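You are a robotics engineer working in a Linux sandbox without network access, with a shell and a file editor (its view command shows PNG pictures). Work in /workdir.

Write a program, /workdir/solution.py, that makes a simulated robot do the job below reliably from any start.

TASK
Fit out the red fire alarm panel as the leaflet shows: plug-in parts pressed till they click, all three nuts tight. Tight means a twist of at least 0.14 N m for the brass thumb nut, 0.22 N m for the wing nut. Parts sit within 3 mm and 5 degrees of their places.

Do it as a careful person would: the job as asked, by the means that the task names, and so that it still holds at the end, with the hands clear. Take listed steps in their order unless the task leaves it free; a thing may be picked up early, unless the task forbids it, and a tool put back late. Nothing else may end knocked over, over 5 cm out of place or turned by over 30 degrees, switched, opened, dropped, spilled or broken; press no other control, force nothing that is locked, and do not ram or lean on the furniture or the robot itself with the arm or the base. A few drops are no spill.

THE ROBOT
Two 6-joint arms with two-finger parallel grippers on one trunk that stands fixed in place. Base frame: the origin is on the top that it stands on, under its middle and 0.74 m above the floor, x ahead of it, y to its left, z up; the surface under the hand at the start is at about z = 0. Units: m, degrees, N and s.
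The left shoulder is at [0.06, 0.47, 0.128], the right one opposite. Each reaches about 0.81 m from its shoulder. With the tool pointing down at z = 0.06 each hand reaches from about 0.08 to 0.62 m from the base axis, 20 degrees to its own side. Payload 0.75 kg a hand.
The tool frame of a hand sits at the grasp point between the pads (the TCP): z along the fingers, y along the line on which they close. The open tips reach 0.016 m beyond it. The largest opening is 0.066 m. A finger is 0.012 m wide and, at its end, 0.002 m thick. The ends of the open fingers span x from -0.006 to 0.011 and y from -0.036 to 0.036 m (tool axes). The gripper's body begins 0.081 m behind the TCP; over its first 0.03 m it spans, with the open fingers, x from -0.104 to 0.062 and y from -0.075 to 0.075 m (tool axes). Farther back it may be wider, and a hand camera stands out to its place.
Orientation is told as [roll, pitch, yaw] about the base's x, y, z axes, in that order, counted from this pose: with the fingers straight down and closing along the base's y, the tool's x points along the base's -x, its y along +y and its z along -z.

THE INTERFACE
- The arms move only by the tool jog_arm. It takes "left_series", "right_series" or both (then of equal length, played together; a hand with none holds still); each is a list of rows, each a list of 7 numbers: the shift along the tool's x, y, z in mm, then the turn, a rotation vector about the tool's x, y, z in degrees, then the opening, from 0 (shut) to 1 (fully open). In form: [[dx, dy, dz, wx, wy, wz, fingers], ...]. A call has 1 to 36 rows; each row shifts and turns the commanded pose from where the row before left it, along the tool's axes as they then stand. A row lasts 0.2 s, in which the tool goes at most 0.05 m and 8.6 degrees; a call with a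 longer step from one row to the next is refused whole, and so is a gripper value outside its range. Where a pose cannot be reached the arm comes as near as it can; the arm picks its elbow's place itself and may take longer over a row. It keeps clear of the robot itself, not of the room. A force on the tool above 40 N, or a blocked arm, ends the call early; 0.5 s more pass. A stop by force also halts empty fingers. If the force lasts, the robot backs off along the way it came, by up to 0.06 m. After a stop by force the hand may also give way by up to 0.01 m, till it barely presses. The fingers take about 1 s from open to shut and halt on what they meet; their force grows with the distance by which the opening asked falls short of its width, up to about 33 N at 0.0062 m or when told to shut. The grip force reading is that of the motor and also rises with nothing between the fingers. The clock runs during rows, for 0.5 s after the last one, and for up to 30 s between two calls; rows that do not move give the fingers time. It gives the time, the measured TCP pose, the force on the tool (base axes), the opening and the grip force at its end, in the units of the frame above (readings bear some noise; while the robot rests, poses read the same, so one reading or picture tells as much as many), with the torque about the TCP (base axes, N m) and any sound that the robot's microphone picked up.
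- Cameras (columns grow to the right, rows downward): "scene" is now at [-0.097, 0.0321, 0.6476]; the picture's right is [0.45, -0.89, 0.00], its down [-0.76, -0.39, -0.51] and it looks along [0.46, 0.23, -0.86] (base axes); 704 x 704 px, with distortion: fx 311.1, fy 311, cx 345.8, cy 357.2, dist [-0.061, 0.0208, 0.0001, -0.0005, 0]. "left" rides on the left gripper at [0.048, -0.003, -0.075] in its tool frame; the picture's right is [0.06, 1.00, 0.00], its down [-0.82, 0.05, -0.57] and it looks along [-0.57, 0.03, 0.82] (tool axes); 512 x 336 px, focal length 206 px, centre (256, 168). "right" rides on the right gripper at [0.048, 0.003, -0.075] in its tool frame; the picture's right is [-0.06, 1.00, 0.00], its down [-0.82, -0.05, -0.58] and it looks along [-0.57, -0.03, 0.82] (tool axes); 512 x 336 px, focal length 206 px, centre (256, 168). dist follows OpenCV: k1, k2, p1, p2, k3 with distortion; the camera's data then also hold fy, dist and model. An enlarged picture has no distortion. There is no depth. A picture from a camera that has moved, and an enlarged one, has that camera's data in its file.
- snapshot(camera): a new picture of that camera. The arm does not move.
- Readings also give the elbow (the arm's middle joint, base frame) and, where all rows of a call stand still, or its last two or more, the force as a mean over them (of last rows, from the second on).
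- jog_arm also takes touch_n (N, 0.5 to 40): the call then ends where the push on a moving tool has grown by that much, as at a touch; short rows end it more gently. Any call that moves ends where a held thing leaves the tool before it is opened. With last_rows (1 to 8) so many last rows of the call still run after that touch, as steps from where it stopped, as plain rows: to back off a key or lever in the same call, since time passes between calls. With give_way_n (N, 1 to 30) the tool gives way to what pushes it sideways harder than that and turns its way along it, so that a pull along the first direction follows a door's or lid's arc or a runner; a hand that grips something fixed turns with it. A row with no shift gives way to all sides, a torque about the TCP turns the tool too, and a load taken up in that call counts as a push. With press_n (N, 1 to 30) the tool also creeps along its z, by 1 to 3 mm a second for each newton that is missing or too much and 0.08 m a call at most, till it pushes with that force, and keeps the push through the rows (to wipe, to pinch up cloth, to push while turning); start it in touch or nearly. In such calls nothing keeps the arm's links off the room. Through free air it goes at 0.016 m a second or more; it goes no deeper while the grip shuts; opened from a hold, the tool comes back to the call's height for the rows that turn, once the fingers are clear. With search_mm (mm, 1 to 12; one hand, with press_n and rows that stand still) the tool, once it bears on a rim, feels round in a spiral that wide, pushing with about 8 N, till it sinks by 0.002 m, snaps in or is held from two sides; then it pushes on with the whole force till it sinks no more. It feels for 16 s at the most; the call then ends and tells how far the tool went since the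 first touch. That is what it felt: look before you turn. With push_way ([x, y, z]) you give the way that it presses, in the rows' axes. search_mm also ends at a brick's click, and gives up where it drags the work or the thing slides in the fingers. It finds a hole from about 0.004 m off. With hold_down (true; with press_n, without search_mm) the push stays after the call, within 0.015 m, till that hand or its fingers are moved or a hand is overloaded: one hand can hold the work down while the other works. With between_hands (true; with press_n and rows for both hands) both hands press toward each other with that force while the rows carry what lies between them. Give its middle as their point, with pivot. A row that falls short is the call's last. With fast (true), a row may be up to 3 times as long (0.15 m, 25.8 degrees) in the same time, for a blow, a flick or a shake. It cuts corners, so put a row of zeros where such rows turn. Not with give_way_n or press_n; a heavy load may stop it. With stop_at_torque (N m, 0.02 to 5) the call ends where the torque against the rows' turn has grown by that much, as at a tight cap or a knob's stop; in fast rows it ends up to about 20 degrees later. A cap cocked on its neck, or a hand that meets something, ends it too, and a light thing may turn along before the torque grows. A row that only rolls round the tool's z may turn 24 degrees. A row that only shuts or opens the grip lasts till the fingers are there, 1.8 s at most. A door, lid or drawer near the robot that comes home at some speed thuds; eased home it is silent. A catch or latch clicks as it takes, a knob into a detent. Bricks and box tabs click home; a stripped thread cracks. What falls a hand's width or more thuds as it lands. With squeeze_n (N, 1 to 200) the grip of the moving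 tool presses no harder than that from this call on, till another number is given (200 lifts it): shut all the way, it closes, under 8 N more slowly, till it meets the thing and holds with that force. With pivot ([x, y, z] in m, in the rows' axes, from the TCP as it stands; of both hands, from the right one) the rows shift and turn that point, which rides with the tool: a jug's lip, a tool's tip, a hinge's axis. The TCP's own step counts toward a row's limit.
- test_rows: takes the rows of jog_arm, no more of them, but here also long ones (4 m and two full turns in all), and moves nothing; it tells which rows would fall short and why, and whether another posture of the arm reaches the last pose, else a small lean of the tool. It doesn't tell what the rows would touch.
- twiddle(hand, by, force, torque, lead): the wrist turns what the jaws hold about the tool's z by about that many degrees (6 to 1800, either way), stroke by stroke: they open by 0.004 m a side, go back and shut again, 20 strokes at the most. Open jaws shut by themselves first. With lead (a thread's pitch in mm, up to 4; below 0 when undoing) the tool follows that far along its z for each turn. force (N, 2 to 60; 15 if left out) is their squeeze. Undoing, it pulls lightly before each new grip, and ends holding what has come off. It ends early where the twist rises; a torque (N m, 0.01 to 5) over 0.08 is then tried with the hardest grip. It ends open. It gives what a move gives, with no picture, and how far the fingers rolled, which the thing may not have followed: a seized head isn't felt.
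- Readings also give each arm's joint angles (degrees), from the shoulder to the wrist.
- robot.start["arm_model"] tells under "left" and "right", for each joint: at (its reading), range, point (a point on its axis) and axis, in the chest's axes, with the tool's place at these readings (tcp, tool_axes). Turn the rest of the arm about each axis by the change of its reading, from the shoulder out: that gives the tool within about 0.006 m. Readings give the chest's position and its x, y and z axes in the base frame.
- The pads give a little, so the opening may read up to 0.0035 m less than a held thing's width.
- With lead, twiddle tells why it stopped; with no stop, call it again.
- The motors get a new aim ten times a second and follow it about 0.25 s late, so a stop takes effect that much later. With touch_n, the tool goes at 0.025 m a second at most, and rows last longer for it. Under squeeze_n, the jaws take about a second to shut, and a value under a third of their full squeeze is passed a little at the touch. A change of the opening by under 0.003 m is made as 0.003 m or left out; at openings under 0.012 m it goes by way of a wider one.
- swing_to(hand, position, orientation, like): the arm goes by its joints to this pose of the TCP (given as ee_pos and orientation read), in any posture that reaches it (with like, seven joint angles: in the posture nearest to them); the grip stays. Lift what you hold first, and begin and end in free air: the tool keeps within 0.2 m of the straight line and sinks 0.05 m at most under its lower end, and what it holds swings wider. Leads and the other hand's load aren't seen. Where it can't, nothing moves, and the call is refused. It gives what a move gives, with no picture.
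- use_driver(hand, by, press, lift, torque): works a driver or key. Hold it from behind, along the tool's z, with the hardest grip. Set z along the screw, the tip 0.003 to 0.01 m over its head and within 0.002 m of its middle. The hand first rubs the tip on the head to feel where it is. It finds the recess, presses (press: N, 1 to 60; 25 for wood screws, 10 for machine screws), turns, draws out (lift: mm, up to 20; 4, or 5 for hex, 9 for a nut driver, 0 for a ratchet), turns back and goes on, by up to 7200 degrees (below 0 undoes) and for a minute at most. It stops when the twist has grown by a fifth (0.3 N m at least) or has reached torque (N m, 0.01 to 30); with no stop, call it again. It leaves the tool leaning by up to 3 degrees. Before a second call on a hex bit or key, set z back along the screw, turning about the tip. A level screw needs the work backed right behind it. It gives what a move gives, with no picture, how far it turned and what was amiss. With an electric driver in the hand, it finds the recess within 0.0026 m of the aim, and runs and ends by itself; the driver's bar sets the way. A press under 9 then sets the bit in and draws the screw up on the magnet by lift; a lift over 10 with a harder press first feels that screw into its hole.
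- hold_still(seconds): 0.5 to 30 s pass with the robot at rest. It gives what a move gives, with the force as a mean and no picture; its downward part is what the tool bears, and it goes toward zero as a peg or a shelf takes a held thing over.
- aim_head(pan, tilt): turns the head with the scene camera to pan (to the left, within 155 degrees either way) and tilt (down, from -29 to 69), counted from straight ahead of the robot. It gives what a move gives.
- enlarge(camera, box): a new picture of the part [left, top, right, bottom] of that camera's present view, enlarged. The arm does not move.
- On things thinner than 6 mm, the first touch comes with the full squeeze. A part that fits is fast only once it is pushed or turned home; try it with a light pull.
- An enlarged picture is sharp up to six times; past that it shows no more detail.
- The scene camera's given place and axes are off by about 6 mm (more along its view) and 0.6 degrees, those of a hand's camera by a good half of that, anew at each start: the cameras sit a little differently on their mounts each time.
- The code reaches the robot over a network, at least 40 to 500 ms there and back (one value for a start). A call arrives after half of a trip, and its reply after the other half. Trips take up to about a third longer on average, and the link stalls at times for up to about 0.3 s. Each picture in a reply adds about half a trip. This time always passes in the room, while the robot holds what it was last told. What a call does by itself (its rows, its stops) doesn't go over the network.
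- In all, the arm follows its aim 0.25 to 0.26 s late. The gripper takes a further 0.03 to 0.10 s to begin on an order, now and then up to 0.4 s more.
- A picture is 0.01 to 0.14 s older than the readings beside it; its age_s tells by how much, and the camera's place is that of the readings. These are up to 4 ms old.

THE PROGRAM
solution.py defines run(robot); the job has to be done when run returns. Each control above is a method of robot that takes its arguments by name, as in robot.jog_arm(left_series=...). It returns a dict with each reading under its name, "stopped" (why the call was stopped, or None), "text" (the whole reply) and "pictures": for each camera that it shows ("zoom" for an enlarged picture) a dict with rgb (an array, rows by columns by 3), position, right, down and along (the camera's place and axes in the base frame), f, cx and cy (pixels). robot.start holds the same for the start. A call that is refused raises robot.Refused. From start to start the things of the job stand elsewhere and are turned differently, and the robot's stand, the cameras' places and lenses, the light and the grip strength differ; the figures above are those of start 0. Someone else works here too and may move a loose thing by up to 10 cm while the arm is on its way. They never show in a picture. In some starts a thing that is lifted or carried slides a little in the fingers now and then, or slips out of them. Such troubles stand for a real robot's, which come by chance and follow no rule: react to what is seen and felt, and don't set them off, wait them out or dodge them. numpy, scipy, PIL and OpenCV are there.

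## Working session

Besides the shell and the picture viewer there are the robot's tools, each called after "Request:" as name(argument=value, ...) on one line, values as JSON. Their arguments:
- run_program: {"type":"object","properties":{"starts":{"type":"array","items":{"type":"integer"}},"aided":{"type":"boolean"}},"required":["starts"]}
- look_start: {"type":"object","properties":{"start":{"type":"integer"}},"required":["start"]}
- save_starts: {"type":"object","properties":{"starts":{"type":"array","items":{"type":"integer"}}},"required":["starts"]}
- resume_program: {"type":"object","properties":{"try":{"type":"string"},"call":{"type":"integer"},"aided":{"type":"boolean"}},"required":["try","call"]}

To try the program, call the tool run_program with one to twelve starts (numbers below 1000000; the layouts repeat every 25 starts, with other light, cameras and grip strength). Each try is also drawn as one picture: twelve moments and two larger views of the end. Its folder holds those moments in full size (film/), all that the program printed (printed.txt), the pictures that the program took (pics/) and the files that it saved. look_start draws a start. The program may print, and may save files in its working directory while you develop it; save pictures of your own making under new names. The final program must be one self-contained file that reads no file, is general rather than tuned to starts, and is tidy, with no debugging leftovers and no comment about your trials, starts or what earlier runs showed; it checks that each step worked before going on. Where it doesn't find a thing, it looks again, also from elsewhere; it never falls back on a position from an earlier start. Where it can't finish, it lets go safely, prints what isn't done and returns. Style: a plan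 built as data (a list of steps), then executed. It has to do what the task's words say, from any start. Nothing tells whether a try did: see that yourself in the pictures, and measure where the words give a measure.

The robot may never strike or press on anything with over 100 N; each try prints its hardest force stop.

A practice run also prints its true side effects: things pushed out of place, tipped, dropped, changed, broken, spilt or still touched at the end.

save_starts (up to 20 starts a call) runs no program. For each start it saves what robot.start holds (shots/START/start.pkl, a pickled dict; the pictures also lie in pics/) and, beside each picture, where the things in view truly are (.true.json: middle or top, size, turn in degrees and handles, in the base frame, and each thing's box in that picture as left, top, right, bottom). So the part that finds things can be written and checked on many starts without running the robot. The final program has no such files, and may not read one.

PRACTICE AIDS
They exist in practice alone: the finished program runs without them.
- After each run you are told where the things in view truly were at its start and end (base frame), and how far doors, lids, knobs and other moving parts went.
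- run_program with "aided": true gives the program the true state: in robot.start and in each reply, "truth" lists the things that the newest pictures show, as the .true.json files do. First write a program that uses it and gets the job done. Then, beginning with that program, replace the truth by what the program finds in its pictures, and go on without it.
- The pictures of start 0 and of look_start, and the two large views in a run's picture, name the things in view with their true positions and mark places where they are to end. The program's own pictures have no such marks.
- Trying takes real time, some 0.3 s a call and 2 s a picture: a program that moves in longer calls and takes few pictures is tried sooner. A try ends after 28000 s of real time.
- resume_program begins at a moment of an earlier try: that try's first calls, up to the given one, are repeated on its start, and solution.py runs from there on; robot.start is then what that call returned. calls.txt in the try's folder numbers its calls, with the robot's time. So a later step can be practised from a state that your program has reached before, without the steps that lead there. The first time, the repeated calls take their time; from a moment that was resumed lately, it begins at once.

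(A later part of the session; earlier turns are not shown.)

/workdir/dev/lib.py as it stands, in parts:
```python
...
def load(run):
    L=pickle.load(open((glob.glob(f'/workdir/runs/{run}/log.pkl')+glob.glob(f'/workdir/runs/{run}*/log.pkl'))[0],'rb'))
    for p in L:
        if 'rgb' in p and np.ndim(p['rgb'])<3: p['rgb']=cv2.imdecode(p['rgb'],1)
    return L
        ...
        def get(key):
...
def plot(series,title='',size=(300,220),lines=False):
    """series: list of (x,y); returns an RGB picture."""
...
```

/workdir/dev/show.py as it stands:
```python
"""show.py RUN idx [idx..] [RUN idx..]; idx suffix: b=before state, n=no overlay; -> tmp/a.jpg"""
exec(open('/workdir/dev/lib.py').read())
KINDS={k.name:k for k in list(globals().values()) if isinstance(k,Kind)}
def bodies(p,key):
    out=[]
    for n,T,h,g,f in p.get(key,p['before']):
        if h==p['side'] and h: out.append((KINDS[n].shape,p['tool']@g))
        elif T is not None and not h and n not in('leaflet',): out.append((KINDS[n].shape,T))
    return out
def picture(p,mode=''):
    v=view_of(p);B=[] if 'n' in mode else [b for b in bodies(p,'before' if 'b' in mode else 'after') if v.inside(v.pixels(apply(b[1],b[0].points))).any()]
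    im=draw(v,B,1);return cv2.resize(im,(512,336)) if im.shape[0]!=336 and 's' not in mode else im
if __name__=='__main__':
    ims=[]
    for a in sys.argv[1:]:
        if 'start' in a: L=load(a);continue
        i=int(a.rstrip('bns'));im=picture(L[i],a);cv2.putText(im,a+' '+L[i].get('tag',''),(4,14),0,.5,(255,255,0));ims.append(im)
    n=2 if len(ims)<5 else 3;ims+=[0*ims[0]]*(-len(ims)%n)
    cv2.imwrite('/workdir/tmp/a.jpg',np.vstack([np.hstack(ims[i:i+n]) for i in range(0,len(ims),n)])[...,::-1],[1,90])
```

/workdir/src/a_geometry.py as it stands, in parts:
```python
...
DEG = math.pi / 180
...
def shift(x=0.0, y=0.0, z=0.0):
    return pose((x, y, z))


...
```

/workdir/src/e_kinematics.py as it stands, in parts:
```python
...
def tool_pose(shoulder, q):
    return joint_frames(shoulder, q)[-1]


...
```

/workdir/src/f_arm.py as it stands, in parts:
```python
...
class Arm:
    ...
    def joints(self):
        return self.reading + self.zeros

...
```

```bash
cd /workdir && sed -n '/STEP 15/,/STEP 17/p' runs/016_start4/trace.txt | cut -c1-140 | sed -n '/set_down/,$p' | head -118
```

```text
 * set_down
   237s l n=22 d=[  69.8 -355.1    1.6] err=[ 0.1 -1.   4.5 -0.5 -0.  -0.1] F=[ 2.2 -2.   3.6]   
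  held #67 [0.9] 249 [-0.2 -0.1 -0.1  0.  -0.  -0. ] o=37.3
   239s l n=4 d=[ -0.6   1.6 -25.6] err=[-0.5  0.8  0.9  0.1  0.1 -0.2] F=[ 2.1 -2.5  3.1]   
   240s l n=1 d=[ 0.9 -1.6 -0.2] err=[ 0.4 -0.9  3.3 -0.3 -0.3 -0.1] F=[ 1.3 -1.1  7.1]   
   240s l n=1 d=[ 0.4 -0.3 -0.3] err=[ 0.7 -1.2  3.2 -0.6 -0.2 -0.1] F=[ 3.6 -4.3  9.7]   
   242s l n=1 d=[-0.1  0.1 -0. ] err=[ 0.6 -1.1  3.5 -0.6 -0.1  0.4] F=[ 3.6 -2.3  9. ]   
   242s l n=1 d=[-0.   0.2 -0.1] err=[ 0.6 -0.9  3.4 -0.4 -0.2  0.4] F=[-2.7  5.4  6.6]   
  let go [ 0.   0.   8.3 -0.4 -0.2  0.4]
   243s l n=1 d=[ 0.1 -0.2 -0.2] err=[ 0.1 -0.2 -0.2 -0.   0.  -0. ] F=[ 10.8 -11.    7.7]   
   grip 45 -> 45.5 0.6 moved [ 0.2  0.8 -0.6  0.2 -0.2 -0.2] 
   246s l n=5 d=[-1.5  1.6 26.8] err=[ -1.5   1.6 -13.2   1.1   0.6  -0.5] F=[-0.7  0.5 -7.3]   
 route power supply r cost 2.0 w=38 cpu 38
   251s l n=18 d=[-134.6  493.6  214.2] err=[ 4.8  2.3 -3.6  0.   1.   0.2] F=[8.4 0.4 6.1]   
 * pick
   255s r n=18 d=[ 142.9  502.1 -211.9] err=[ 1.5  2.7 -1.3 -0.2  0.2 -0.2] F=[-11.5 -14.1  -1.7]   
  sight #68 [0.32, 0.45, 0.37, 0.42] [ 10.4   0.3   0.2   0.1   0.1 -13.9] at [391.2  -0.8  30.4] low 7.1
 route power supply r cost 1.9 w=38 cpu 38
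 * pick
   257s r n=3 d=[ 9.7 -3.5 -5.5] err=[ 0.6 -1.1 -7.1 -0.4  0.2 -0.1] F=[15.5 18.   0.3]   
  sight #69 [0.4, 0.46, 0.46, 0.31] [ 1.7 -3.   2.6 -0.3  5.7  7.6] at [392.9  -3.8  33. ] low 7.3
 route power supply r cost 2.0 w=38 cpu 38
 * pick
   258s r n=2 d=[-0.5 -0.4  4.3] err=[-0.5 -0.4 -3.7 -0.3  0.2  0.2] F=[ 0.2  0.8 -6.6]   
   260s r n=3 d=[ 3.6 -0.3 11.9] err=[ 0.1  1.   6.6  0.3 -0.6  0. ] F=[-15.  -16.3  -3.5]   
  sight #70 [0.68, 0.66, 0.68] [-2.4  0.3  0.3  1.5  6.9  4.4] at [390.5  -3.6  33.3] low 6.4
 route power supply r cost 2.7 w=38 cpu 39
 * pick
   266s r n=26 d=[-1.2 -9.  -3.1] err=[-0.2  0.2  5.7  0.9 -0.5  0.2] F=[-3.4 -3.   2.2]   
  sight #71 [0.83, 0.83, 0.68] [ 0.   1.4 -0.1 -0.5  1.5  0.6] at [390.5  -2.2  33.2] low 5.6
   268s r n=3 d=[  0.5  -0.8 -14.6] err=[-0.3 -2.2 -0.2 -0.2 -0.  -0.2] F=[-14.9 -15.   -1.9]   
  sight #72 [0.85] [-0.4 -0.  -0.1 -0.   1.2 -0. ] at [390.1  -2.2  33.1] low 5.2
   269s r n=1 d=[-1.3  1.5 -3.1] err=[-1.5 -0.6 -0.  -0.1  0.1 -0.1] F=[-17.5 -16.4  -2.5]   
   269s r n=1 d=[ 0.8  0.1 -0.1] err=[-0.7 -0.6 -0.1  0.   0.3 -0. ] F=[-18.4 -17.9  -4.2]   
   270s r n=1 d=[ 1.  -0.  -6.5] err=[ 0.3 -0.6  0.4 -0.1  0.1  0.3] F=[-15.1 -16.7  -1.5]   
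   271s r n=1 d=[ 4.7  0.9 -2.5] err=[ 5.   0.3  4.6  0.9 -0.7  0.2] F=[17.6 16.  12.4]   
   272s r n=1 d=[ 0.2 -0.  -0.3] err=[ 5.2  0.3  6.7  0.7 -0.8  0.1] F=[ 9.8  7.2 11.9]   
   272s r n=1 d=[-1.6 -1.8 -3.4] err=[ 3.6 -1.4  3.6  0.3 -0.4  0.1] F=[5.9 2.4 6.3]   
   273s r n=1 d=[-2.2 -0.1 -9.6] err=[ 1.4 -1.5 -2.6 -0.1  0.2 -0.3] F=[4.3 2.3 5.5]   
   274s r n=1 d=[ 0.5  1.1 -2.7] err=[ 2.  -0.5  3.3  0.3 -0.1  0.2] F=[ 8.1  4.8 10.2]   
   275s r n=1 d=[-0.1  0.1 -0.1] err=[ 1.8 -0.4  3.2  0.2 -0.1  0.1] F=[ 7.9  5.3 10. ]   
   276s r n=1 d=[-0.1  0.1 -0.1] err=[ 1.7 -0.3  3.1  0.3 -0.1  0.1] F=[7.6 3.6 9.8]   
TROUBLE the fingers did not get round the power supply
 * recover
   277s r n=1 d=[-0.2 -0.1  0.5] err=[-0.2 -0.1  0.5 -0.1  0.2 -0.1] F=[-9.3 -8.3 -2.8]   
   278s r n=5 d=[-0.1  0.3 26.6] err=[-0.1  0.3 -3.4 -0.3  0.4  0.2] F=[-3.8 -3.1 -7. ]   
 route power supply r cost 3.6 w=38 cpu 39
 * pick
   280s r n=2 d=[0.4 0.1 8.3] err=[0.4 0.1 0.3 0.  0.1 0. ] F=[-6.4 -6.8 -5.9]   
   286s r n=26 d=[ -2.4 -12.5  -1.2] err=[-1.  -0.8 -5.1 -0.5  0.4 -0. ] F=[8.3 7.8 4.1]   
TROUBLE the power supply is not where it was
 * recover
   287s r n=1 d=[ 0.2 -0.3 -0.3] err=[ 0.2 -0.3 -0.3 -0.1  0.  -0.1] F=[-2.7 -3.1 -2. ]   
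   289s r n=5 d=[-1.1 -1.  24.9] err=[-1.1 -1.  -5.1 -0.4  0.4 -0. ] F=[-0.9 -0.2 -8.1]   
 route power supply r cost 3.2 w=38 cpu 39
 * examine
   291s r n=4 d=[ -2.1 -37.9 -21.4] err=[ 1.5 -0.  -4.3 -0.3  0.6 -0.1] F=[15.6 17.3  1.1]   
TROUBLE the power supply is not where it was
 * recover
   292s r n=1 d=[-0.1 -0.1 -0.1] err=[-0.1 -0.1 -0.1  0.   0.   0. ] F=[ 2.   0.9 -1.6]   
   294s r n=5 d=[-0.3 -0.5 30.2] err=[-0.3 -0.5  0.2 -0.1  0.1 -0.2] F=[-1.1 -2.1 -7.2]   
 * survey
   298s r n=16 d=[-150.7 -437.7  180.9] err=[-0.1  0.2  1.8 -0.1 -0.1  0.2] F=[7.6 0.  6.2]   
 survey #85 missing ['power supply']
TROUBLE no power supply is in sight
 * recover
STEP 16 battery
 route battery l cost 0.7 w=25 cpu 47
 * examine
   314s l n=10 d=[ 176.  -187.7 -201.5] err=[-2.4  1.2  0.8  0.2  0.1 -0.6] F=[-6.3  2.9  0.6]   
  sight #87 [0.67, 0.67, 0.67, 0.59] [ 0.5 -4.3  1.5  0.9  0.3  0.4] at [469.2 349.7  32.2] low 0.6
 route battery l cost 0.5 w=25 cpu 47
 * pick
   316s l n=3 d=[47.7 39.8  1.4] err=[-3.2  1.5 -0.5  0.4  0.4 -0.2] F=[-12.5   4.   -1.9]   
  sight #88 [0.85, 0.85, 0.85, 0.76] [-0.  -0.3  0.  -0.4  0.3 -0.2] at [469.2 349.4  32.2] low 1.1
   317s l n=3 d=[  3.3  -2.4 -12.8] err=[ 0.  -0.7 -2.   0.3  0.4  0.3] F=[-3.9  1.2  3.4]   
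  sight #89 [0.86, 0.76] [-0.1 -0.1  0.2 -0.2  0.2  0. ] at [469.  349.3  32.5] low 1.3
   318s l n=1 d=[-0.2 -1.4 -5.2] err=[-0.  -2.   1.7 -0.2 -0.2 -0.2] F=[ 3.  -1.7  4.6]   
   319s l n=1 d=[-0.   0.7 -7.9] err=[-0.1 -1.3 -0.9 -0.1 -0.2 -0.2] F=[ 1.1 -1.1  4.6]   
   320s l n=1 d=[ 0.5  0.6 -8.1] err=[ 0.4 -0.7 -1.1 -0.3 -0.2 -0.1] F=[ 2.4 -0.5  5.7]   
   320s l n=1 d=[ 1.3  0.7 -6.1] err=[ 1.6 -0.  -0.8 -0.1 -0.3 -0.1] F=[ 2.4 -1.3  4.1]   
   grip 0 -> 24.8 32.0 moved [-0.1  0.4 -1.6  0.1  0.1  0.1] 
   323s l n=5 d=[-0.4  0.7 31.2] err=[-0.4  0.7 -8.8  0.4  0.7  0.2] F=[  2.   -0.3 -12.2]   
  held #90 [0.89] 58 [-0.3  0.   0.3  0.  -0.2  0. ] o=24.8
 route battery l cost 0.0 w=25 cpu 48
 * insert
   328s l n=20 d=[-185.8 -295.9   66.4] err=[ 0.1  0.8 -4.5 -0.1  0.2  0.4] F=[-8.7 15.8 -8.5]   
   329s l n=1 d=[-1.4 -1.   1.8] err=[-1.3 -0.2 -2.7  0.2  0.1 -0. ] F=[-5.9 10.4 -5.7]   
   330s l n=1 d=[ 1.5 -0.1  1. ] err=[ 0.2 -0.3 -1.6 -0.1  0.1 -0.2] F=[-8.  13.3 -9.5]   
   332s l n=6 d=[  5.1   8.8 -53.2] err=[ 5.4  8.5  9.2  1.  -0.2 -0.3] F=[-0.6 13.1 12.8]   
  held #91 [0.26, 0.26, 0.32, 0.31, 0.28] 59 [0. 0. 0. 0. 0. 0.] o=24.8
  panel #91 0.34 358 [ 0.7 -0.6 -0.2  0.  -0.1 -1.8]
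   334s l n=4 d=[  0.3  -5.3 -21.1] err=[ 5.7  3.2  3.1  0.4 -0.5  0.3] F=[ 1.7 15.4 13. ]   
  held #92 [0.14, 0.27, 0.24, 0.22, 0.22] 57 [0. 0. 0. 0. 0. 0.] o=24.8
  panel #92 0.31 604 [ 0.8 -0.9 -0.1  0.1 -0.1 -1.8]
   335s l n=1 d=[-0.1  0.1 -0.1] err=[ 5.6  3.2  3.   0.3 -0.5  0.3] F=[ 8.1  7.6 20.4]   
   336s l n=1 d=[-0.  0. -0.] err=[ 5.6  3.3  3.   0.3 -0.6  0.3] F=[ 5.4 10.9 20.4]   
  held #93 [0.13, 0.26, 0.26, 0.27, 0.28] 51 [0. 0. 0. 0. 0. 0.] o=24.8
  panel #93 0.31 609 [ 0.7 -0.7 -0.1 -0.  -0.1 -1.7]
   337s l n=1 d=[-0.1  0.1 -0.1] err=[ 5.5  3.4  2.9  0.1 -0.6  0.3] F=[ 8.1  8.2 22. ]   
   338s l n=1 d=[-0.  0. -0.] err=[ 5.6  3.3  2.9  0.1 -0.7  0.3] F=[ 3.7 13.5 18.1]   
  held #94 [0.12, 0.25, 0.26, 0.23, 0.31] 52 [-12.7  -0.7  10.2  -0.4 -22.6   0.7] o=24.8
  panel #94 0.3 634 [ 0.8 -0.7 -0.   0.  -0.1 -1.7]
   339s l n=1 d=[-8.3 -6.7  6.3] err=[ 0.4  0.7 -7.9  0.1  0.6  0.9] F=[-6.8 29.9 -3.6]   
   340s l n=1 d=[ 1.5 -7.8 -4. ] err=[-2.4  0.7 -2.8  0.4  0.2 -0. ] F=[-10.6  35.1  -2.4]   
   341s l n=1 d=[ 0.1 -0.7 -2.3] err=[-2.6  0.7  0.2  0.   0.3 -0.2] F=[-9.1 29.7  1.3]   
   341s l n=1 d=[ 0.9 -2.3 -2.9] err=[-1.6 -1.6 -2.6  0.2  0.6 -0.2] F=[-12.5  36.   -1.8]   
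   342s l n=1 d=[-0.   0.1 -0.1] err=[-1.9 -1.   0.9 -0.3  0.2 -0.3] F=[-8.6 26.8  1.5]   
   343s l n=1 d=[ 0.1 -0.1 -0. ] err=[-1.7 -1.1  0.8 -0.1  0.2 -0.3] F=[-11.2  30.4   0. ]   
   344s l n=1 d=[0.1 0.1 0. ] err=[-1.7 -0.9  1.  -0.2  0.1 -0.3] F=[-7.2 23.1  0.8]   
   345s l n=1 d=[-0.1 -0.  -0.1] err=[-0.1 -0.   2.4  0.   0.   0.1] F=[-0.1  4.  13.3] push=2  
TROUBLE the battery did not enter its seat
 * recover
   346s l n=1 d=[-0.2 -1.1  1.3] err=[-0.2 -1.1  1.3 -0.1  0.1  0.2] F=[-6.2 21.6 -3.8]   
   348s l n=5 d=[-0.6 -2.7 25.2] err=[-0.6 -2.7 -4.8 -0.1  0.2 -0.1] F=[ -3.1  13.1 -11.4]   
 route battery l cost 0.5 w=25 cpu 49
 * insert
   355s l n=32 d=[-3.5 36.  54.7] err=[-3.5 -4.9 -6.1 -0.1  0.5 -0.6] F=[ 1.9 -3.2  1.1]   
```

```bash
cd /workdir && grep -B1 "'snap'\|'pop'" runs/016_start*/trace.txt | sed 's/runs.016_//; s/.trace.txt//; s/err=\[[^]]*\]//; s/stopped in.*one//' | grep -v "^--" | cut -c1-120
```

```text
start2-  entered h 1.4 tilt 1
start2:   275s l n=2 d=[ 0.2 -0.1 -1.1]  F=[ 5.4 -3.8 26.8] push=10  ['snap']
start3-   282s l n=2 d=[ 0.  -0.1 -3. ]  F=[-0.4  0.8 16.6] push=10  
start3:   284s l n=2 d=[-0.8 -0.4 -4.4]  F=[ 7.4 -7.5 32. ] push=16  ['snap']
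start4-   160s r n=2 d=[ 0.1 -0.1 -0.2]  F=[-4.3 -4.3 24.6] push=10  
start4:   161s r n=2 d=[-0.2 -0.1 -1.3]  F=[-5.6 -2.8 33.9] push=16  ['snap']
start5-  entered h 2.1 tilt 0
start5:   697s r n=2 d=[-0.   0.1 -1. ]  F=[ 1.6  1.7 20.7] push=10  ['snap']
start5-   702s r n=1 d=[0.2 0.6 4.9]  F=[ 5.4  5.2 -9.5]   
start5:   704s r n=5 d=[ 1.7  5.  59.8]  F=[-4.5 -6.  -7.9]   ['pop']
start5-  entered h 2.0 tilt 5
start5:   720s r n=2 d=[ 0.1 -0.1 -0.9]  F=[13.2 14.2 25.2] push=10  ['snap']
start5-   722s r n=1 d=[0.2 1.  2.3]  F=[ 8.6 11.   0.8]   
start5:   724s r n=5 d=[-1.  -1.4 20.3]  F=[-4.  -4.5 -7.6]   ['pop']
start5-   !!  [] [421.  -44.6  45.1] [ 49.7  45.7  54.5   0.8  78.6 139.2]
start5:   770s r n=2 d=[ 1.5  0.1 -4.7]  F=[-2.5 -2.8 -3.7] push=16  ['snap']
start7-   284s l n=1 d=[-0.1 -0.1 -3.7]  F=[ 4.6 -3.4 11.5] push=2  
start7:   286s l n=1 d=[ 0.1 -0.  -1.3]  F=[ 3.8 -2.6 16.9] push=2  ['snap']
start7- * recover
start7:   353s l n=1 d=[12.5 -8.5 38.5]  F=[-1.8 -3.3 -8.5]   ['pop']
start8-   419s l n=1 d=[-0.   0.2 -0.6]  F=[-2.1  2.6 18.5]   
start8:   420s l n=1 d=[-0.1 -0.  -4.3]  F=[-1.4  0.2 15.9] push=2  ['snap']
start8- * recover
start8:   426s l n=1 d=[  7.8 -13.6  25.2]  F=[-0.4 -1.2 -8.2]   ['pop']
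start8-   440s l n=1 d=[ 0.2  0.1 -1.7]  F=[ 0.6  1.2 18.7] push=2  
start8:   442s l n=1 d=[-0.3  0.2 -3. ]  F=[ 1.3  2.1 14.8] push=2  ['snap']
start8-   448s l n=1 d=[0.  0.  0.2]  F=[ 4.3 -2.5  1.6]   
start8:   450s l n=5 d=[-1.   1.2 28.6]  F=[ 0.6 -0.1 -9.8]   ['pop']
start8-  entered h 3.6 tilt 1
start8:   465s l n=2 d=[ 0.1 -0.  -3.6]  F=[ 3.8 -5.4 16.8] push=10  ['snap']
start8- * recover
start8:   469s l n=1 d=[  8.3 -13.8  28.5]  F=[-0.8  0.1 -8.8]   ['pop']
start8-   484s l n=1 d=[-0.   0.2 -2. ]  F=[-0.8  2.3 18. ] push=2  
start8:   486s l n=1 d=[-0.  -0.1 -3.1]  F=[-0.3  1.  13.8] push=2  ['snap']
start8-   490s l n=1 d=[ 0.1 -0.   0.2]  F=[-0.8 -0.4 -1.7]   
start8:   492s l n=5 d=[ 0.6 -1.3 32.1]  F=[  0.9   0.3 -10.3]   ['pop']
start9-  entered h 1.8 tilt 1
start9:   254s l n=2 d=[ 0.3 -0.7 -1.5]  F=[ 1.3 -0.6 24. ] push=10  ['snap']
start9-  held #62 [0.6, 0.46, 0.78, 0.59, 0.55] 18 [ -3.6   0.   -2.7  -0.  -20.1  -0.1] o=11.8
start9:   297s l n=5 d=[ -1.8  -3.9 -23.3]  F=[-2.1 20.9  2.8]   ['pop']
```

```bash
cd /workdir && sed -n '/STEP 5/,$p' runs/016_start1/trace.txt | cut -c1-140 | sed -n '/insert/,$p' | head -64; python3 dev/show.py 016_start1 78 79 80 81 82 83
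```

```text
 * insert
   486s l n=32 d=[ 245.2 -105.5   15.5] err=[ 0.3  1.3  3.5 -0.1 -0.1  0.5] F=[ 1.2 -2.3  4.6]   
  held #78 [0.42, 0.6, 0.62, 0.55, 0.62] 58 [ 0.8  2.2  6.  -0.6  1.3 -0.2] o=22.8
  panel #78 0.69 681 [-2.7 -1.8  0.6  0.  -0.2 -0.9]
   488s l n=3 d=[ -6.   -4.5 -17.5] err=[-1.1  1.  -5.7  0.3  0.5 -0.1] F=[ 13.4 -19.7   0.8]   
  held #79 [0.54, 0.54, 0.52, 0.52, 0.54] 59 [ 0.1 -0.2 -0.8 -0.6 -0.8  0. ] o=22.8
  panel #79 0.68 1168 [ 0.1  0.1 -0.1 -0.1 -0.2 -0. ]
   489s l n=1 d=[ 1.1 -0.4  2.2] err=[-0.7 -0.1 -3.   0.3  0.1  0.1] F=[ 12.9 -20.9  -0.6]   
   490s l n=1 d=[0.1 0.2 0.1] err=[-0.6  0.1 -2.9  0.3  0.1  0.1] F=[  7.9 -12.1  -3.6]   
  held #80 [0.52, 0.54, 0.54, 0.41, 0.52] 62 [ 1.6 -0.7 -5.4 -1.2 -1.5 -0.3] o=22.8
  panel #80 0.71 1177 [-0.1 -0.1 -0.1  0.  -0.1  0. ]
   492s l n=1 d=[4.9 1.1 1.1] err=[ 0.6  0.1  3.  -0.1 -0.2 -0.2] F=[ 13.2 -19.3   0.2]   
   492s l n=1 d=[-1.2  0.  -2.9] err=[-0.3 -0.1  0.2 -0.   0.1 -0.2] F=[ 12.3 -19.3  -0.1]   
  held #81 [0.53, 0.55, 0.56, 0.42, 0.57] 60 [ 1.2 -0.2 -4.5  0.3  0.6 -0. ] o=22.8
  panel #81 0.68 1167 [ 0.1  0.1 -0.  -0.  -0.  -0. ]
   494s l n=1 d=[ 1.6  0.5 -4.9] err=[-0.5  0.4 -0.8 -0.1  0.3 -0.1] F=[ 13.9 -19.6  -0.9]   
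   495s l n=1 d=[ 1.7 -0.9  5.5] err=[ 0.9 -0.2  8.  -0.8 -0.8  0.3] F=[-10.9  17.   -1.7]   
   496s l n=1 d=[-1.7 -0.8  2.8] err=[-0.8 -1.   5.3 -0.4 -0.3  0. ] F=[-10.9  16.4  -1.1]   
   497s l n=1 d=[0.9 0.9 0. ] err=[ 0.  -0.1  2.5 -0.3 -0.2 -0.1] F=[-1.7  1.8  2.3]   
   498s l n=1 d=[-1.1  1.9 -8. ] err=[-1.1  1.9 -5.5  0.6  0.4 -0.1] F=[ 0.7 -1.2  3.9] push=2  
   499s l n=1 d=[ 0.3 -0.7 -2.3] err=[ 0.3 -0.7  0.2 -0.2  0.  -0.1] F=[ 2.9 -5.8  9.2] push=2  
   501s l n=1 d=[-0.6 -0.7 -4.9] err=[-0.6 -0.7 -2.4  0.1  0.1  0. ] F=[ 1.9 -3.9  6.6] push=2  
   502s l n=1 d=[ 0.3 -0.1 -1.1] err=[ 0.3 -0.1  1.4 -0.1 -0.1  0.2] F=[ 4.2 -8.  12.5] push=2  
   503s l n=1 d=[ 0.   0.  -0.1] err=[ 0.   0.   2.4 -0.1  0.   0.1] F=[ 5.1 -9.4 14.9] push=2  
TROUBLE the yellow plug did not enter its seat
 * recover
   504s l n=1 d=[ 0.1 -0.   0.3] err=[ 0.1 -0.   0.3 -0.   0.  -0. ] F=[-0.8  1.  -0.6]   
   506s l n=5 d=[-0.9  0.5 23.7] err=[-0.9  0.5 -6.3  0.7  0.5 -0.2] F=[-1.7 -0.5 -7.4]   
 route yellow plug l cost 1.6 w=24 cpu 43
 * insert
   508s l n=2 d=[ 1.7 -0.1 -2.4] err=[-0.1  0.7 -2.1  0.4  0.3 -0.2] F=[ 12.  -17.4   1.1]   
  held #82 [0.71] 62 [ 0.9 -0.2  3.9  1.   4.2 -0.1] o=22.8
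  panel #82 0.74 644 [-0.2 -0.1  0.   0.  -0.   0.1]
   510s l n=3 d=[ -2.9  -0.3 -14.1] err=[-0.3  0.6 -5.3  0.5  0.1  0.1] F=[ 12.8 -20.1  -0.5]   
  held #83 [0.63] 60 [-0.8 -0.5 -5.4 -0.4 -5.7 -0.1] o=22.8
  panel #83 0.7 1156 [ 0.1  0.   0.  -0.  -0.  -0. ]
   511s l n=1 d=[ 3.5 -0.1  4.9] err=[-0.   0.4  4.4 -0.5 -0.6 -0.1] F=[-12.2  15.8  -1.7]   
   512s l n=1 d=[-0.4  0.6 -3.2] err=[-0.9  0.4  2.1 -0.1  0.2  0.1] F=[-11.7  17.1  -2. ]   
  held #84 [0.54, 0.4, 0.41, 0.54, 0.44] 59 [ 0.9 -0.3 -3.3 -0.7 -1.4  0.4] o=22.8
  panel #84 0.71 1132 [-0.   0.1 -0.1 -0.  -0.1 -0. ]
   514s l n=1 d=[ 2.1 -0.4 -2.7] err=[-1.  -0.5  2.6 -0.   0.1 -0. ] F=[-11.4  13.8   2.2]   
   514s l n=1 d=[-0.  -0.  -0.1] err=[-1.  -0.4  2.5 -0.2  0.   0. ] F=[-12.8  14.6   4.3]   
  held #85 [0.47, 0.36, 0.39, 0.38, 0.38] 59 [ 1.   0.1 -3.6 -2.1 -1.3 -0.6] o=22.8
  panel #85 0.74 1129 [-0.  -0.1 -0.1  0.  -0.   0. ]
   516s l n=1 d=[ 2.  -0.8 -1. ] err=[-1.2 -1.4  5.  -0.  -0.1 -0. ] F=[ 1.8 -6.6 15.9]   
   517s l n=1 d=[ 0.1 -0.1 -0.1] err=[-0.9 -1.5  5.1 -0.2 -0.1  0. ] F=[ 2.8 -8.2 18.6]   
   518s l n=1 d=[ 0.  -0.  -0.1] err=[-0.9 -1.5  2.4 -0.3 -0.  -0.1] F=[-4.7  2.4 12.8]   
   519s l n=1 d=[ 0.   0.  -0.1] err=[-0.9 -1.5  2.4 -0.4 -0.  -0.1] F=[-1.6 -4.  14.3]   
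   520s l n=1 d=[ 0.   0.  -0.1] err=[-0.9 -1.5  2.4 -0.5 -0.1 -0.1] F=[  3.5 -10.2  16.7]   
   521s l n=1 d=[ 0.3  0.1 -0. ] err=[ 0.3  0.1  2.5 -0.1 -0.1 -0. ] F=[-0.4 -5.1 17.9] push=2  
TROUBLE the yellow plug did not enter its seat
 * recover
   522s l n=1 d=[0.1 0.1 0.1] err=[ 0.1  0.1  0.1 -0.  -0.  -0.1] F=[  4.3 -10.7   8.6]   
   524s l n=5 d=[ 3.3  3.4 19.5] err=[  3.3   3.4 -10.5   0.9   0.3  -0. ] F=[-0.7  0.1 -6.5]   
 route yellow plug ll cost 5.6 w=24 cpu 45
 * set_down
   529s l n=10 d=[-244.5    6.6  -33.6] err=[ 4.1  2.3 -5.7  0.3 -0.4  0.3] F=[ 1.1 -1.4  4.5]   
  held #86 [0.42, 0.7, 0.56, 0.7, 0.42] 65 [-1.7  2.2 11.2 -2.3  1.3  1.6] o=23.2
   531s l n=3 d=[ -6.    0.3 -10.4] err=[ 1.6  0.5 -5.1  0.9  0.  -0.3] F=[  3.9 -14.5  -3.3]   
   532s l n=1 d=[-0.3 -1.1 -0.4] err=[ 1.3 -0.5  3.1 -0.1 -0.2 -0.2] F=[ 2.7 -9.5  1.9]   
   533s l n=1 d=[-0.1 -0.2  0.1] err=[ 1.2 -0.8  3.1 -0.6 -0.2 -0.1] F=[ 4.1 -9.9  3.9]   
   534s l n=1 d=[-0.2 -0.5 -0.1] err=[ 0.9 -1.2  3.4 -0.9 -0.2  0.4] F=[-1.4 11.6  4. ]   
   535s l n=1 d=[-0.3 -0.3 -0.1] err=[ 0.6 -1.5  3.4 -0.7 -0.1 -0.1] F=[-1.  11.8  5.8]   
  let go [ 0.   0.   2.5 -0.7 -0.1 -0.1]
```

View /workdir/tmp/a.jpg

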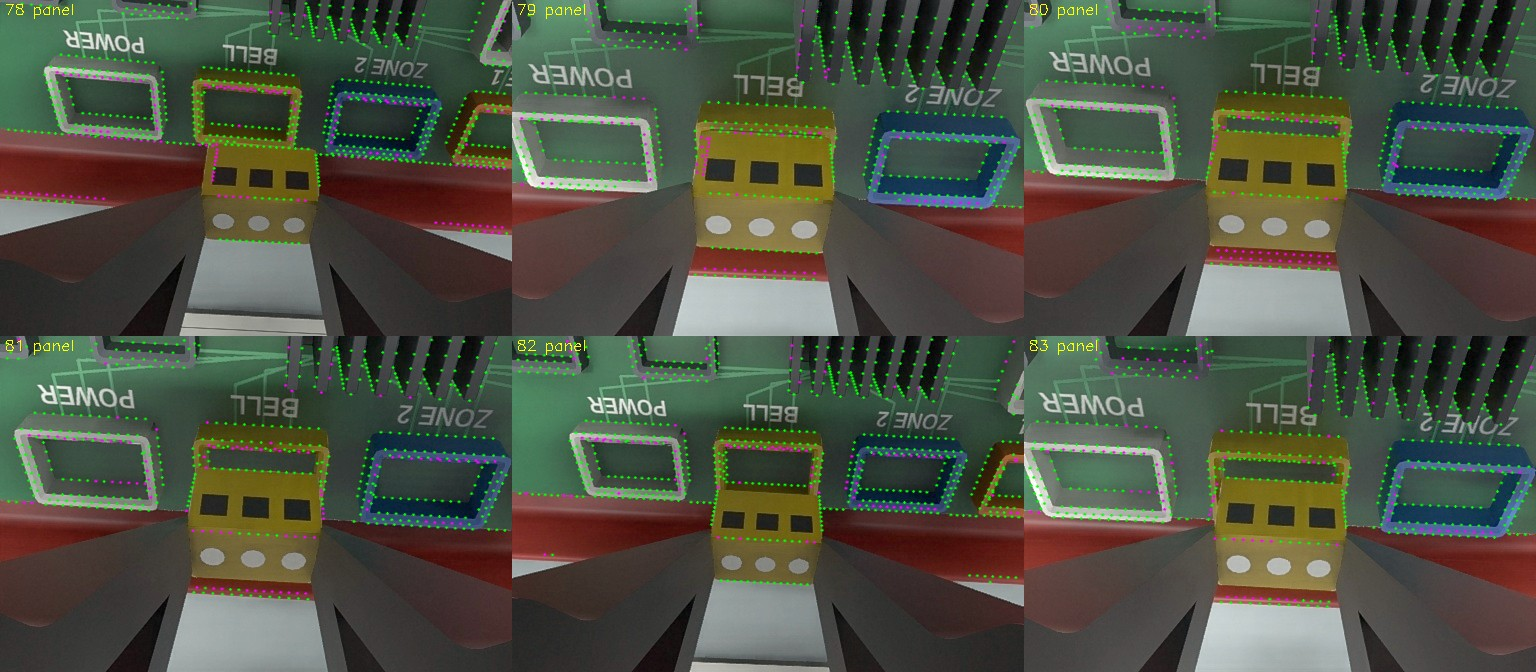

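```bash
cd /workdir && cat > dev/t_lag.py <<'E'
exec(open('/workdir/dev/lib.py').read())
R=[]
for f in sorted(glob.glob(f'/workdir/runs/{sys.argv[1]}*/joints.pkl')):
    k=int(f.split('start')[1].split('/')[0])
    for e in pickle.load(open(f,'rb')):
        side,clock,r0,a0,r1,a1,tg,bias,known,pushed,kw,ja,held=e
        if known and not pushed and not kw.get('loose'): R.append((k,side,clock,r0,a0,r1,a1,tg,bias,held,kw))
print(len(R));pickle.dump(R,open('/workdir/tmp/lag.pkl','wb'))
ims=[]
r0,a0,r1,a1,tg=(np.array([r[i] for r in R])/DEG for i in range(3,8));lag=a1-r1;mv=r1-r0
free=np.array([r[9] in('case',) or 'plug' in r[9] or r[9] in('relay','fuse','card') for r in R])
zt=np.array([tool_pose(shift(.06,0,.128),r[5])[2,3] for r in R]);free&=zt>.055
arm=.3059*np.sin((r1[:,1]+11.3)*DEG)+.3*np.sin((r1[:,1]+r1[:,2])*DEG)
for j,X in((0,r1[:,0]),(1,arm),(2,np.sin((r1[:,1]+r1[:,2])*DEG)),(3,r1[:,3]),(4,r1[:,4]),(1,r1[:,1]),(2,r1[:,2]),(5,r1[:,5])):
    ok=free&(abs(lag[:,j])<4)
    ims.append(plot([(X[m],lag[m,j]) for m in(ok&(mv[:,j]>.4),ok&(mv[:,j]<-.4))],f'joint {j}',(380,300)))
cv2.imwrite('/workdir/tmp/a.jpg',np.vstack([np.hstack(ims[:4]),np.hstack(ims[4:])])[...,::-1])
E
python3 dev/t_lag.py 016
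```

```text
1559
```

View /workdir/tmp/a.jpg

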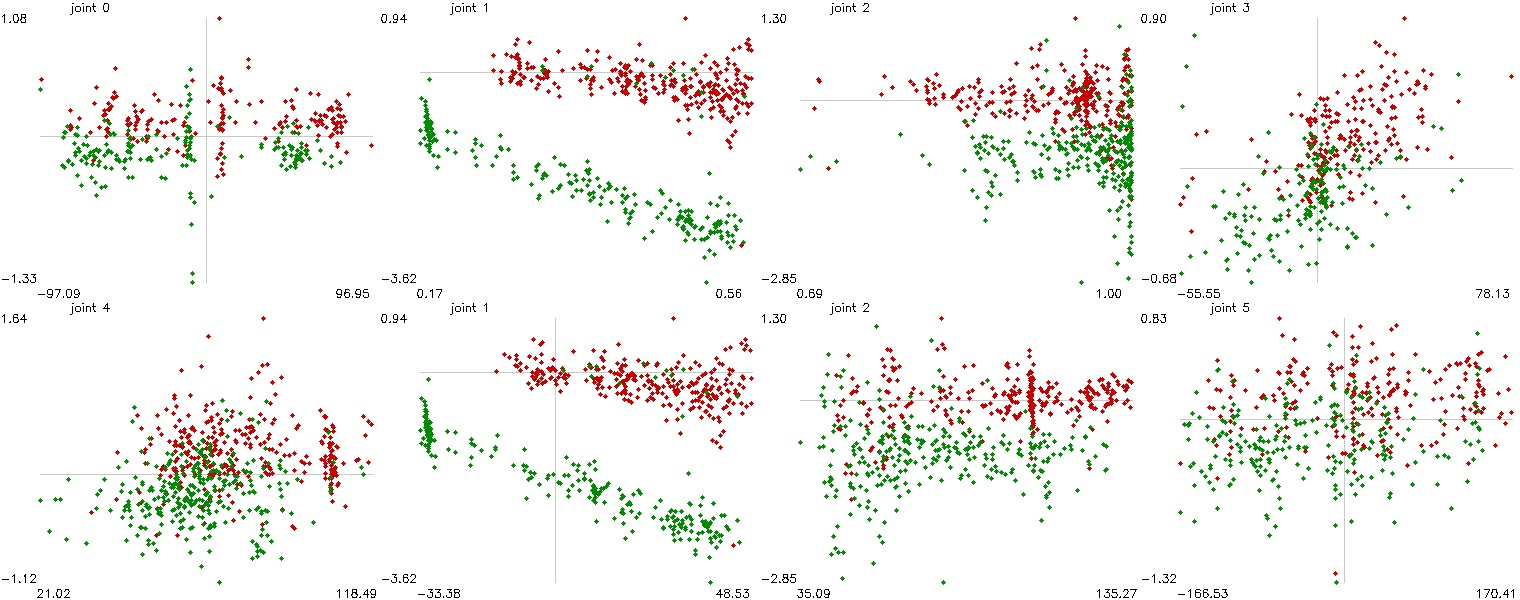

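```bash
cd /workdir && cat > tmp/t2.py <<'E'
exec(open('/workdir/dev/lib.py').read())
R=pickle.load(open('/workdir/tmp/lag.pkl','rb'))
r0,a0,r1,a1,tg=(np.array([r[i] for r in R])/DEG for i in range(3,8));lag=a1-r1;mv=r1-r0
K=np.array([r[0]*2+(r[1]=='right') for r in R])
held=np.array([r[9] for r in R]);light=~np.isin(held,['battery','power supply','circuit board'])
zt=np.array([tool_pose(shift(.06,0,.128),r[5])[2,3] for r in R])
fa=np.sin((r1[:,1]+r1[:,2])*DEG);ua=np.sin((r1[:,1]+11.3)*DEG)
T=np.array([tool_pose(np.eye(4),r[5]) for r in R]);out_=np.cos(r1[:,0]*DEG)*T[:,0,2]+np.sin(r1[:,0]*DEG)*T[:,1,2]
def rob(A,y):
    w=np.ones(len(y))
    for _ in range(20):
        c=np.linalg.lstsq(A*w[:,None],y*w,rcond=None)[0];r=y-A@c;w=1/np.sqrt(1+(r/.15)**2)
    return c,r
for j in range(6):
    ok=light&(zt>.045)&(abs(mv[:,j])>.3)&(abs(lag[:,j])<4);s=np.sign(mv[:,j])
    A=np.c_[s*0+1,ua,fa,out_,s,s*ua,s*fa,s*out_] if j in(1,2) else np.c_[s*0+1,out_,s]
    if j==2: A=A[:,[0,2,3,4,6,7]]
    c,r=rob(A[ok],lag[ok,j]);print(j,ok.sum(),c.round(2),'mad',np.median(abs(r)).round(2))
    if j in(1,2):
        n=A.shape[1]//2;sag=A[:,:n]@c[:n];fr=A[:,n:]@c[n:]
        for k in np.unique(K):
            m=ok&(K==k)
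            if m.sum()>25: cc,r=rob(np.c_[sag,fr][m],lag[m,j]);print('  ',k,m.sum(),cc.round(2),np.median(abs(r)).round(2),end=';')
        print()
    else:
        print([round(float(rob(A[ok&(K==k)],lag[ok&(K==k),j])[0][-1]),2) for k in np.unique(K) if (ok&(K==k)).sum()>25])
E
python3 tmp/t2.py
```

```text
0 429 [-0.01  0.01  0.14] mad 0.1
[0.19, 0.13, 0.11, 0.19, 0.15, 0.17, 0.11]
1 656 [-0.51 -1.08 -0.19 -0.14  0.46  0.49  0.36  0.07] mad 0.14
   0 57 [0.99 1.01] 0.09;   2 52 [0.94 1.01] 0.12;   4 37 [0.99 0.98] 0.13;   6 34 [1.06 1.06] 0.12;   8 53 [0.96 0.97] 0.18;   9 43 [0.94 0.96] 0.22;   11 61 [0.87 1.02] 0.17;   14 38 [1.   0.96] 0.11;   16 47 [1.16 1.15] 0.14;   18 54 [1.03 0.99] 0.1;
2 744 [-0.37 -0.02 -0.05  0.94 -0.58  0.02] mad 0.21
   0 58 [0.93 1.  ] 0.08;   2 74 [1.85 1.19] 0.26;   4 36 [0.97 0.93] 0.13;   6 37 [0.7  0.66] 0.14;   8 65 [0.89 1.03] 0.29;   9 56 [1.54 1.19] 0.34;   10 29 [1.05 1.27] 0.18;   11 79 [1.6  1.49] 0.25;   14 42 [1.14 1.09] 0.13;   16 49 [0.81 1.1 ] 0.18;   18 60 [0.88 1.01] 0.14;
3 502 [ 0.01 -0.09  0.16] mad 0.16
[0.14, 0.15, 0.13, 0.14, 0.19, 0.13, 0.22, 0.16, 0.12]
4 806 [ 0.03 -0.23  0.2 ] mad 0.19
[0.2, 0.17, 0.01, 0.17, 0.03, 0.2, 0.31, 0.15, 0.28, 0.2, 0.24, 0.25]
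5 614 [-0.    0.09  0.17] mad 0.19
[0.17, 0.16, 0.17, 0.16, 0.13, 0.07, 0.19, 0.17, 0.22, 0.21]
```

```bash
cd /workdir && cat > tmp/t3.py <<'E'
exec(open('/workdir/dev/lib.py').read())
np.set_printoptions(precision=2,suppress=True,linewidth=220)
run,side,t0,t1=sys.argv[1],sys.argv[2],float(sys.argv[3]),float(sys.argv[4])
for e in pickle.load(open(f'/workdir/runs/{run}/joints.pkl','rb')):
    s,clock,r0,a0,r1,a1,tg,bias,known,pushed,kw,ja,held=e
    if s[0]==side and t0<clock<t1: print(f'{clock:.0f}',(r1/DEG)[1:3].round(0),'want',((tg-r0)/DEG)[[0,1,2,4]],'got',((r1-r0)/DEG)[[0,1,2,4]],'lag',((a1-r1)/DEG)[[0,1,2,4]],'bias',(bias/DEG)[[0,1,2,4]],'' if known else 'UNK','push'*pushed,'loose'*('loose' in kw))
E
python3 tmp/t3.py 016_start1 l 440 512
```

```text
443 [ 11. 124.] want [ 0.07 -6.24 -1.29  4.13] got [ 0.08 -6.25 -1.15  4.  ] lag [ 0.45 -2.06 -0.88  0.31] bias [ 0.36 -0.2  -0.14 -0.02]   
452 [ 12. 123.] want [-0.72  1.35 -1.29  0.29] got [-0.43  1.14 -0.96 -0.23] lag [ 0.19 -0.13 -1.07  0.29] bias [ 0.19 -0.08 -0.34  0.29]   
454 [ 16. 124.] want [-0.19  3.57  0.17 -1.83] got [-0.31  3.66  0.26 -1.56] lag [ 0.19 -0.33 -0.31 -0.19] bias [ 0.26 -0.14 -0.39  0.12]   
455 [ 17. 124.] want [ 0.12  0.52  0.02 -0.71] got [ 0.01  0.61  0.01 -0.44] lag [ 0.48 -0.39 -0.32 -0.34] bias [ 0.32 -0.19 -0.39 -0.04]   
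456 [ 17. 124.] want [ 0.1   0.47  0.1  -0.64] got [ 0.12  0.22  0.25 -0.94] lag [ 0.42 -0.1  -0.42  0.07] bias [ 0.31 -0.04 -0.48  0.15]   
457 [ 17. 124.] want [-0.03  0.57  0.   -0.06] got [-0.01  0.29 -0.04 -0.07] lag [ 0.16  0.07 -0.38 -0.04] bias [ 0.31 -0.04 -0.48  0.15]   
458 [ 17. 124.] want [-0.06  0.3   0.08  0.  ] got [-0.1   0.1  -0.02  0.15] lag [ 0.23 -0.01 -0.26 -0.19] bias [ 0.31 -0.04 -0.48  0.15]   
459 [ 17. 124.] want [ 0.07  0.21  0.   -0.07] got [-0.01  0.04  0.03 -0.  ] lag [ 0.51 -0.04 -0.29 -0.12] bias [ 0.31 -0.04 -0.48  0.15]   
460 [ 17. 124.] want [ 0.08  0.15  0.   -0.1 ] got [ 0.04  0.02 -0.04  0.03] lag [ 0.47 -0.07 -0.25 -0.18] bias [ 0.31 -0.04 -0.48  0.15]   
461 [ 17. 124.] want [0. 0. 0. 0.] got [-0.02  0.02  0.01  0.03] lag [ 0.33 -1.1  -0.72  0.11] bias [ 0.31 -0.04 -0.48  0.15]   loose
464 [ 11. 122.] want [ 0.06 -5.98 -1.44  4.46] got [ 0.08 -5.91 -1.58  4.42] lag [ 0.4  -2.01 -0.95  0.39] bias [ 0.31 -0.04 -0.48  0.15]   
468 [ 10. 109.] want [ 33.1   -0.76 -13.08   4.41] got [ 33.09  -1.12 -12.87   3.89] lag [ 0.44  0.1  -1.35  0.46] bias [ 0.32  0.17 -0.61  0.46]   
470 [ 15. 109.] want [ 2.45  4.64 -0.09 -0.02] got [ 2.57  4.52 -0.09 -0.2 ] lag [ 0.32  0.02 -1.26  0.84] bias [ 0.25  0.24 -0.61  0.56]   
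472 [ 15. 109.] want [-0.31  0.36  0.38 -0.65] got [-0.33  0.51  0.04 -0.23] lag [ 0.14 -0.18 -0.21 -0.06] bias [ 0.25  0.2  -0.5   0.44]   
472 [ 16. 110.] want [-0.11  0.54  0.69 -1.44] got [-0.06  0.47  0.69 -1.48] lag [ 0.08 -0.   -0.44  0.28] bias [ 0.24  0.22 -0.5   0.45]   
474 [ 16. 110.] want [ 0.06  0.81  0.44 -1.03] got [ 0.08  0.72  0.4  -0.96] lag [ 0.34  0.03 -0.4   0.18] bias [ 0.24  0.22 -0.5   0.45]   
474 [ 17. 110.] want [-0.02  0.18  0.06 -0.17] got [ 0.    0.12  0.06 -0.2 ] lag [ 0.09 -0.01 -0.44  0.28] bias [ 0.24  0.22 -0.5   0.45]   
478 [ 13. 108.] want [ 0.05 -4.21 -2.74  6.57] got [ 0.16 -4.03 -2.81  6.68] lag [ 0.23 -1.97 -1.1   0.54] bias [ 0.24  0.22 -0.5   0.45]   
486 [42. 54.] want [  6.37  29.65 -53.24   5.07] got [  6.46  29.24 -53.16   5.3 ] lag [ 0.27 -0.21 -0.59  0.02] bias [ 0.19  0.46 -0.55  0.31]   
488 [42. 58.] want [-1.01 -0.38  3.17 -3.91] got [-0.96 -0.04  3.58 -4.12] lag [ 0.01 -2.45 -0.97  0.32] bias [ 0.15  0.26 -0.8   0.44]   
489 [42. 58.] want [ 0.37 -0.62  0.14 -0.43] got [ 0.26 -0.33  0.18 -0.46] lag [ 0.38 -2.6  -0.84  0.26] bias [ 0.22  0.09 -0.82  0.45]   
490 [41. 58.] want [ 0.11 -0.31  0.   -0.01] got [ 0.02 -0.03  0.04 -0.01] lag [ 0.43 -2.75 -0.88  0.28] bias [ 0.27 -0.07 -0.82  0.45]   
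492 [41. 58.] want [ 1.12  0.    0.21 -1.01] got [ 1.16 -0.26  0.15 -0.94] lag [ 0.35 -2.49 -0.76  0.18] bias [ 0.25 -0.07 -0.78  0.41]   
492 [41. 59.] want [-0.04  0.    0.58 -0.56] got [-0.02 -0.04  0.59 -0.53] lag [ 0.11 -2.46 -0.8   0.18] bias [ 0.24 -0.07 -0.79  0.39]   
494 [41. 60.] want [-0.12  0.    0.96 -1.51] got [-0.01 -0.07  1.19 -1.64] lag [ 0.01 -2.39 -1.02  0.32] bias [ 0.17 -0.07 -0.93  0.47]   
495 [41. 59.] want [-0.13  1.08 -1.54  1.33] got [-0.14  0.04 -1.05  0.86] lag [ 0.06  0.15 -2.13  1.13] bias [ 0.17  0.24 -1.    0.61]   
496 [41. 58.] want [ 0.02  0.79 -1.11  1.31] got [-0.11  0.24 -1.09  1.4 ] lag [ 0.17 -0.04 -1.72  0.72] bias [ 0.17  0.56 -1.    0.56]   
497 [41. 58.] want [ 0.13  0.43 -0.35  0.36] got [ 0.15  0.04 -0.1   0.14] lag [ 0.28  0.13 -1.95  0.97] bias [ 0.16  0.79 -1.    0.69]   
498 [42. 59.] want [-0.    0.11  0.29 -0.39] got [ 0.01  0.38  0.8  -0.5 ] lag [ 0.27  0.19 -1.34  0.64] bias [ 0.16  0.79 -1.    0.69]  push 
499 [42. 59.] want [-0.    0.12  0.27 -0.38] got [ 0.04  0.14  0.19 -0.52] lag [ 0.23  0.43 -0.75  0.67] bias [ 0.16  0.79 -1.    0.69]  push 
501 [42. 59.] want [-0.    0.12  0.26 -0.38] got [-0.1   0.43  0.14 -0.4 ] lag [ 0.33  0.14 -0.71  0.56] bias [ 0.16  0.79 -1.    0.69]  push 
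502 [42. 59.] want [-0.    0.13  0.25 -0.37] got [ 0.    0.04  0.16 -0.29] lag [ 0.32  0.54 -0.74  0.45] bias [ 0.16  0.79 -1.    0.69]  push 
503 [42. 59.] want [-0.    0.13  0.25 -0.37] got [ 0.02 -0.04  0.1  -0.12] lag [ 0.31  0.62 -0.68  0.28] bias [ 0.16  0.79 -1.    0.69]  push 
504 [42. 59.] want [0. 0. 0. 0.] got [ 0.01 -0.   -0.06  0.05] lag [ 0.16 -0.91 -1.3   0.63] bias [ 0.16  0.79 -1.    0.69]   loose
506 [42. 56.] want [ 0.02 -1.27 -3.5   4.69] got [-0.01 -0.58 -3.63  4.95] lag [ 0.32 -2.47 -1.58  0.63] bias [ 0.16  0.79 -1.    0.69]   
508 [42. 56.] want [ 0.03 -0.37  0.86 -1.42] got [ 0.08 -0.05  0.63 -1.06] lag [ 0.23 -2.1  -0.77  0.12] bias [ 0.16  0.61 -0.86  0.47]   
510 [41. 61.] want [-1.78 -1.38  5.01 -5.08] got [-1.85 -0.85  5.04 -5.07] lag [ 0.12 -2.48 -0.9   0.26] bias [ 0.21  0.29 -0.88  0.46]   
511 [42. 57.] want [ 2.17  2.13 -4.93  4.16] got [ 2.15  1.19 -3.96  3.37] lag [ 0.34  0.39 -2.55  1.45] bias [ 0.21  0.57 -1.    0.7 ]   
```

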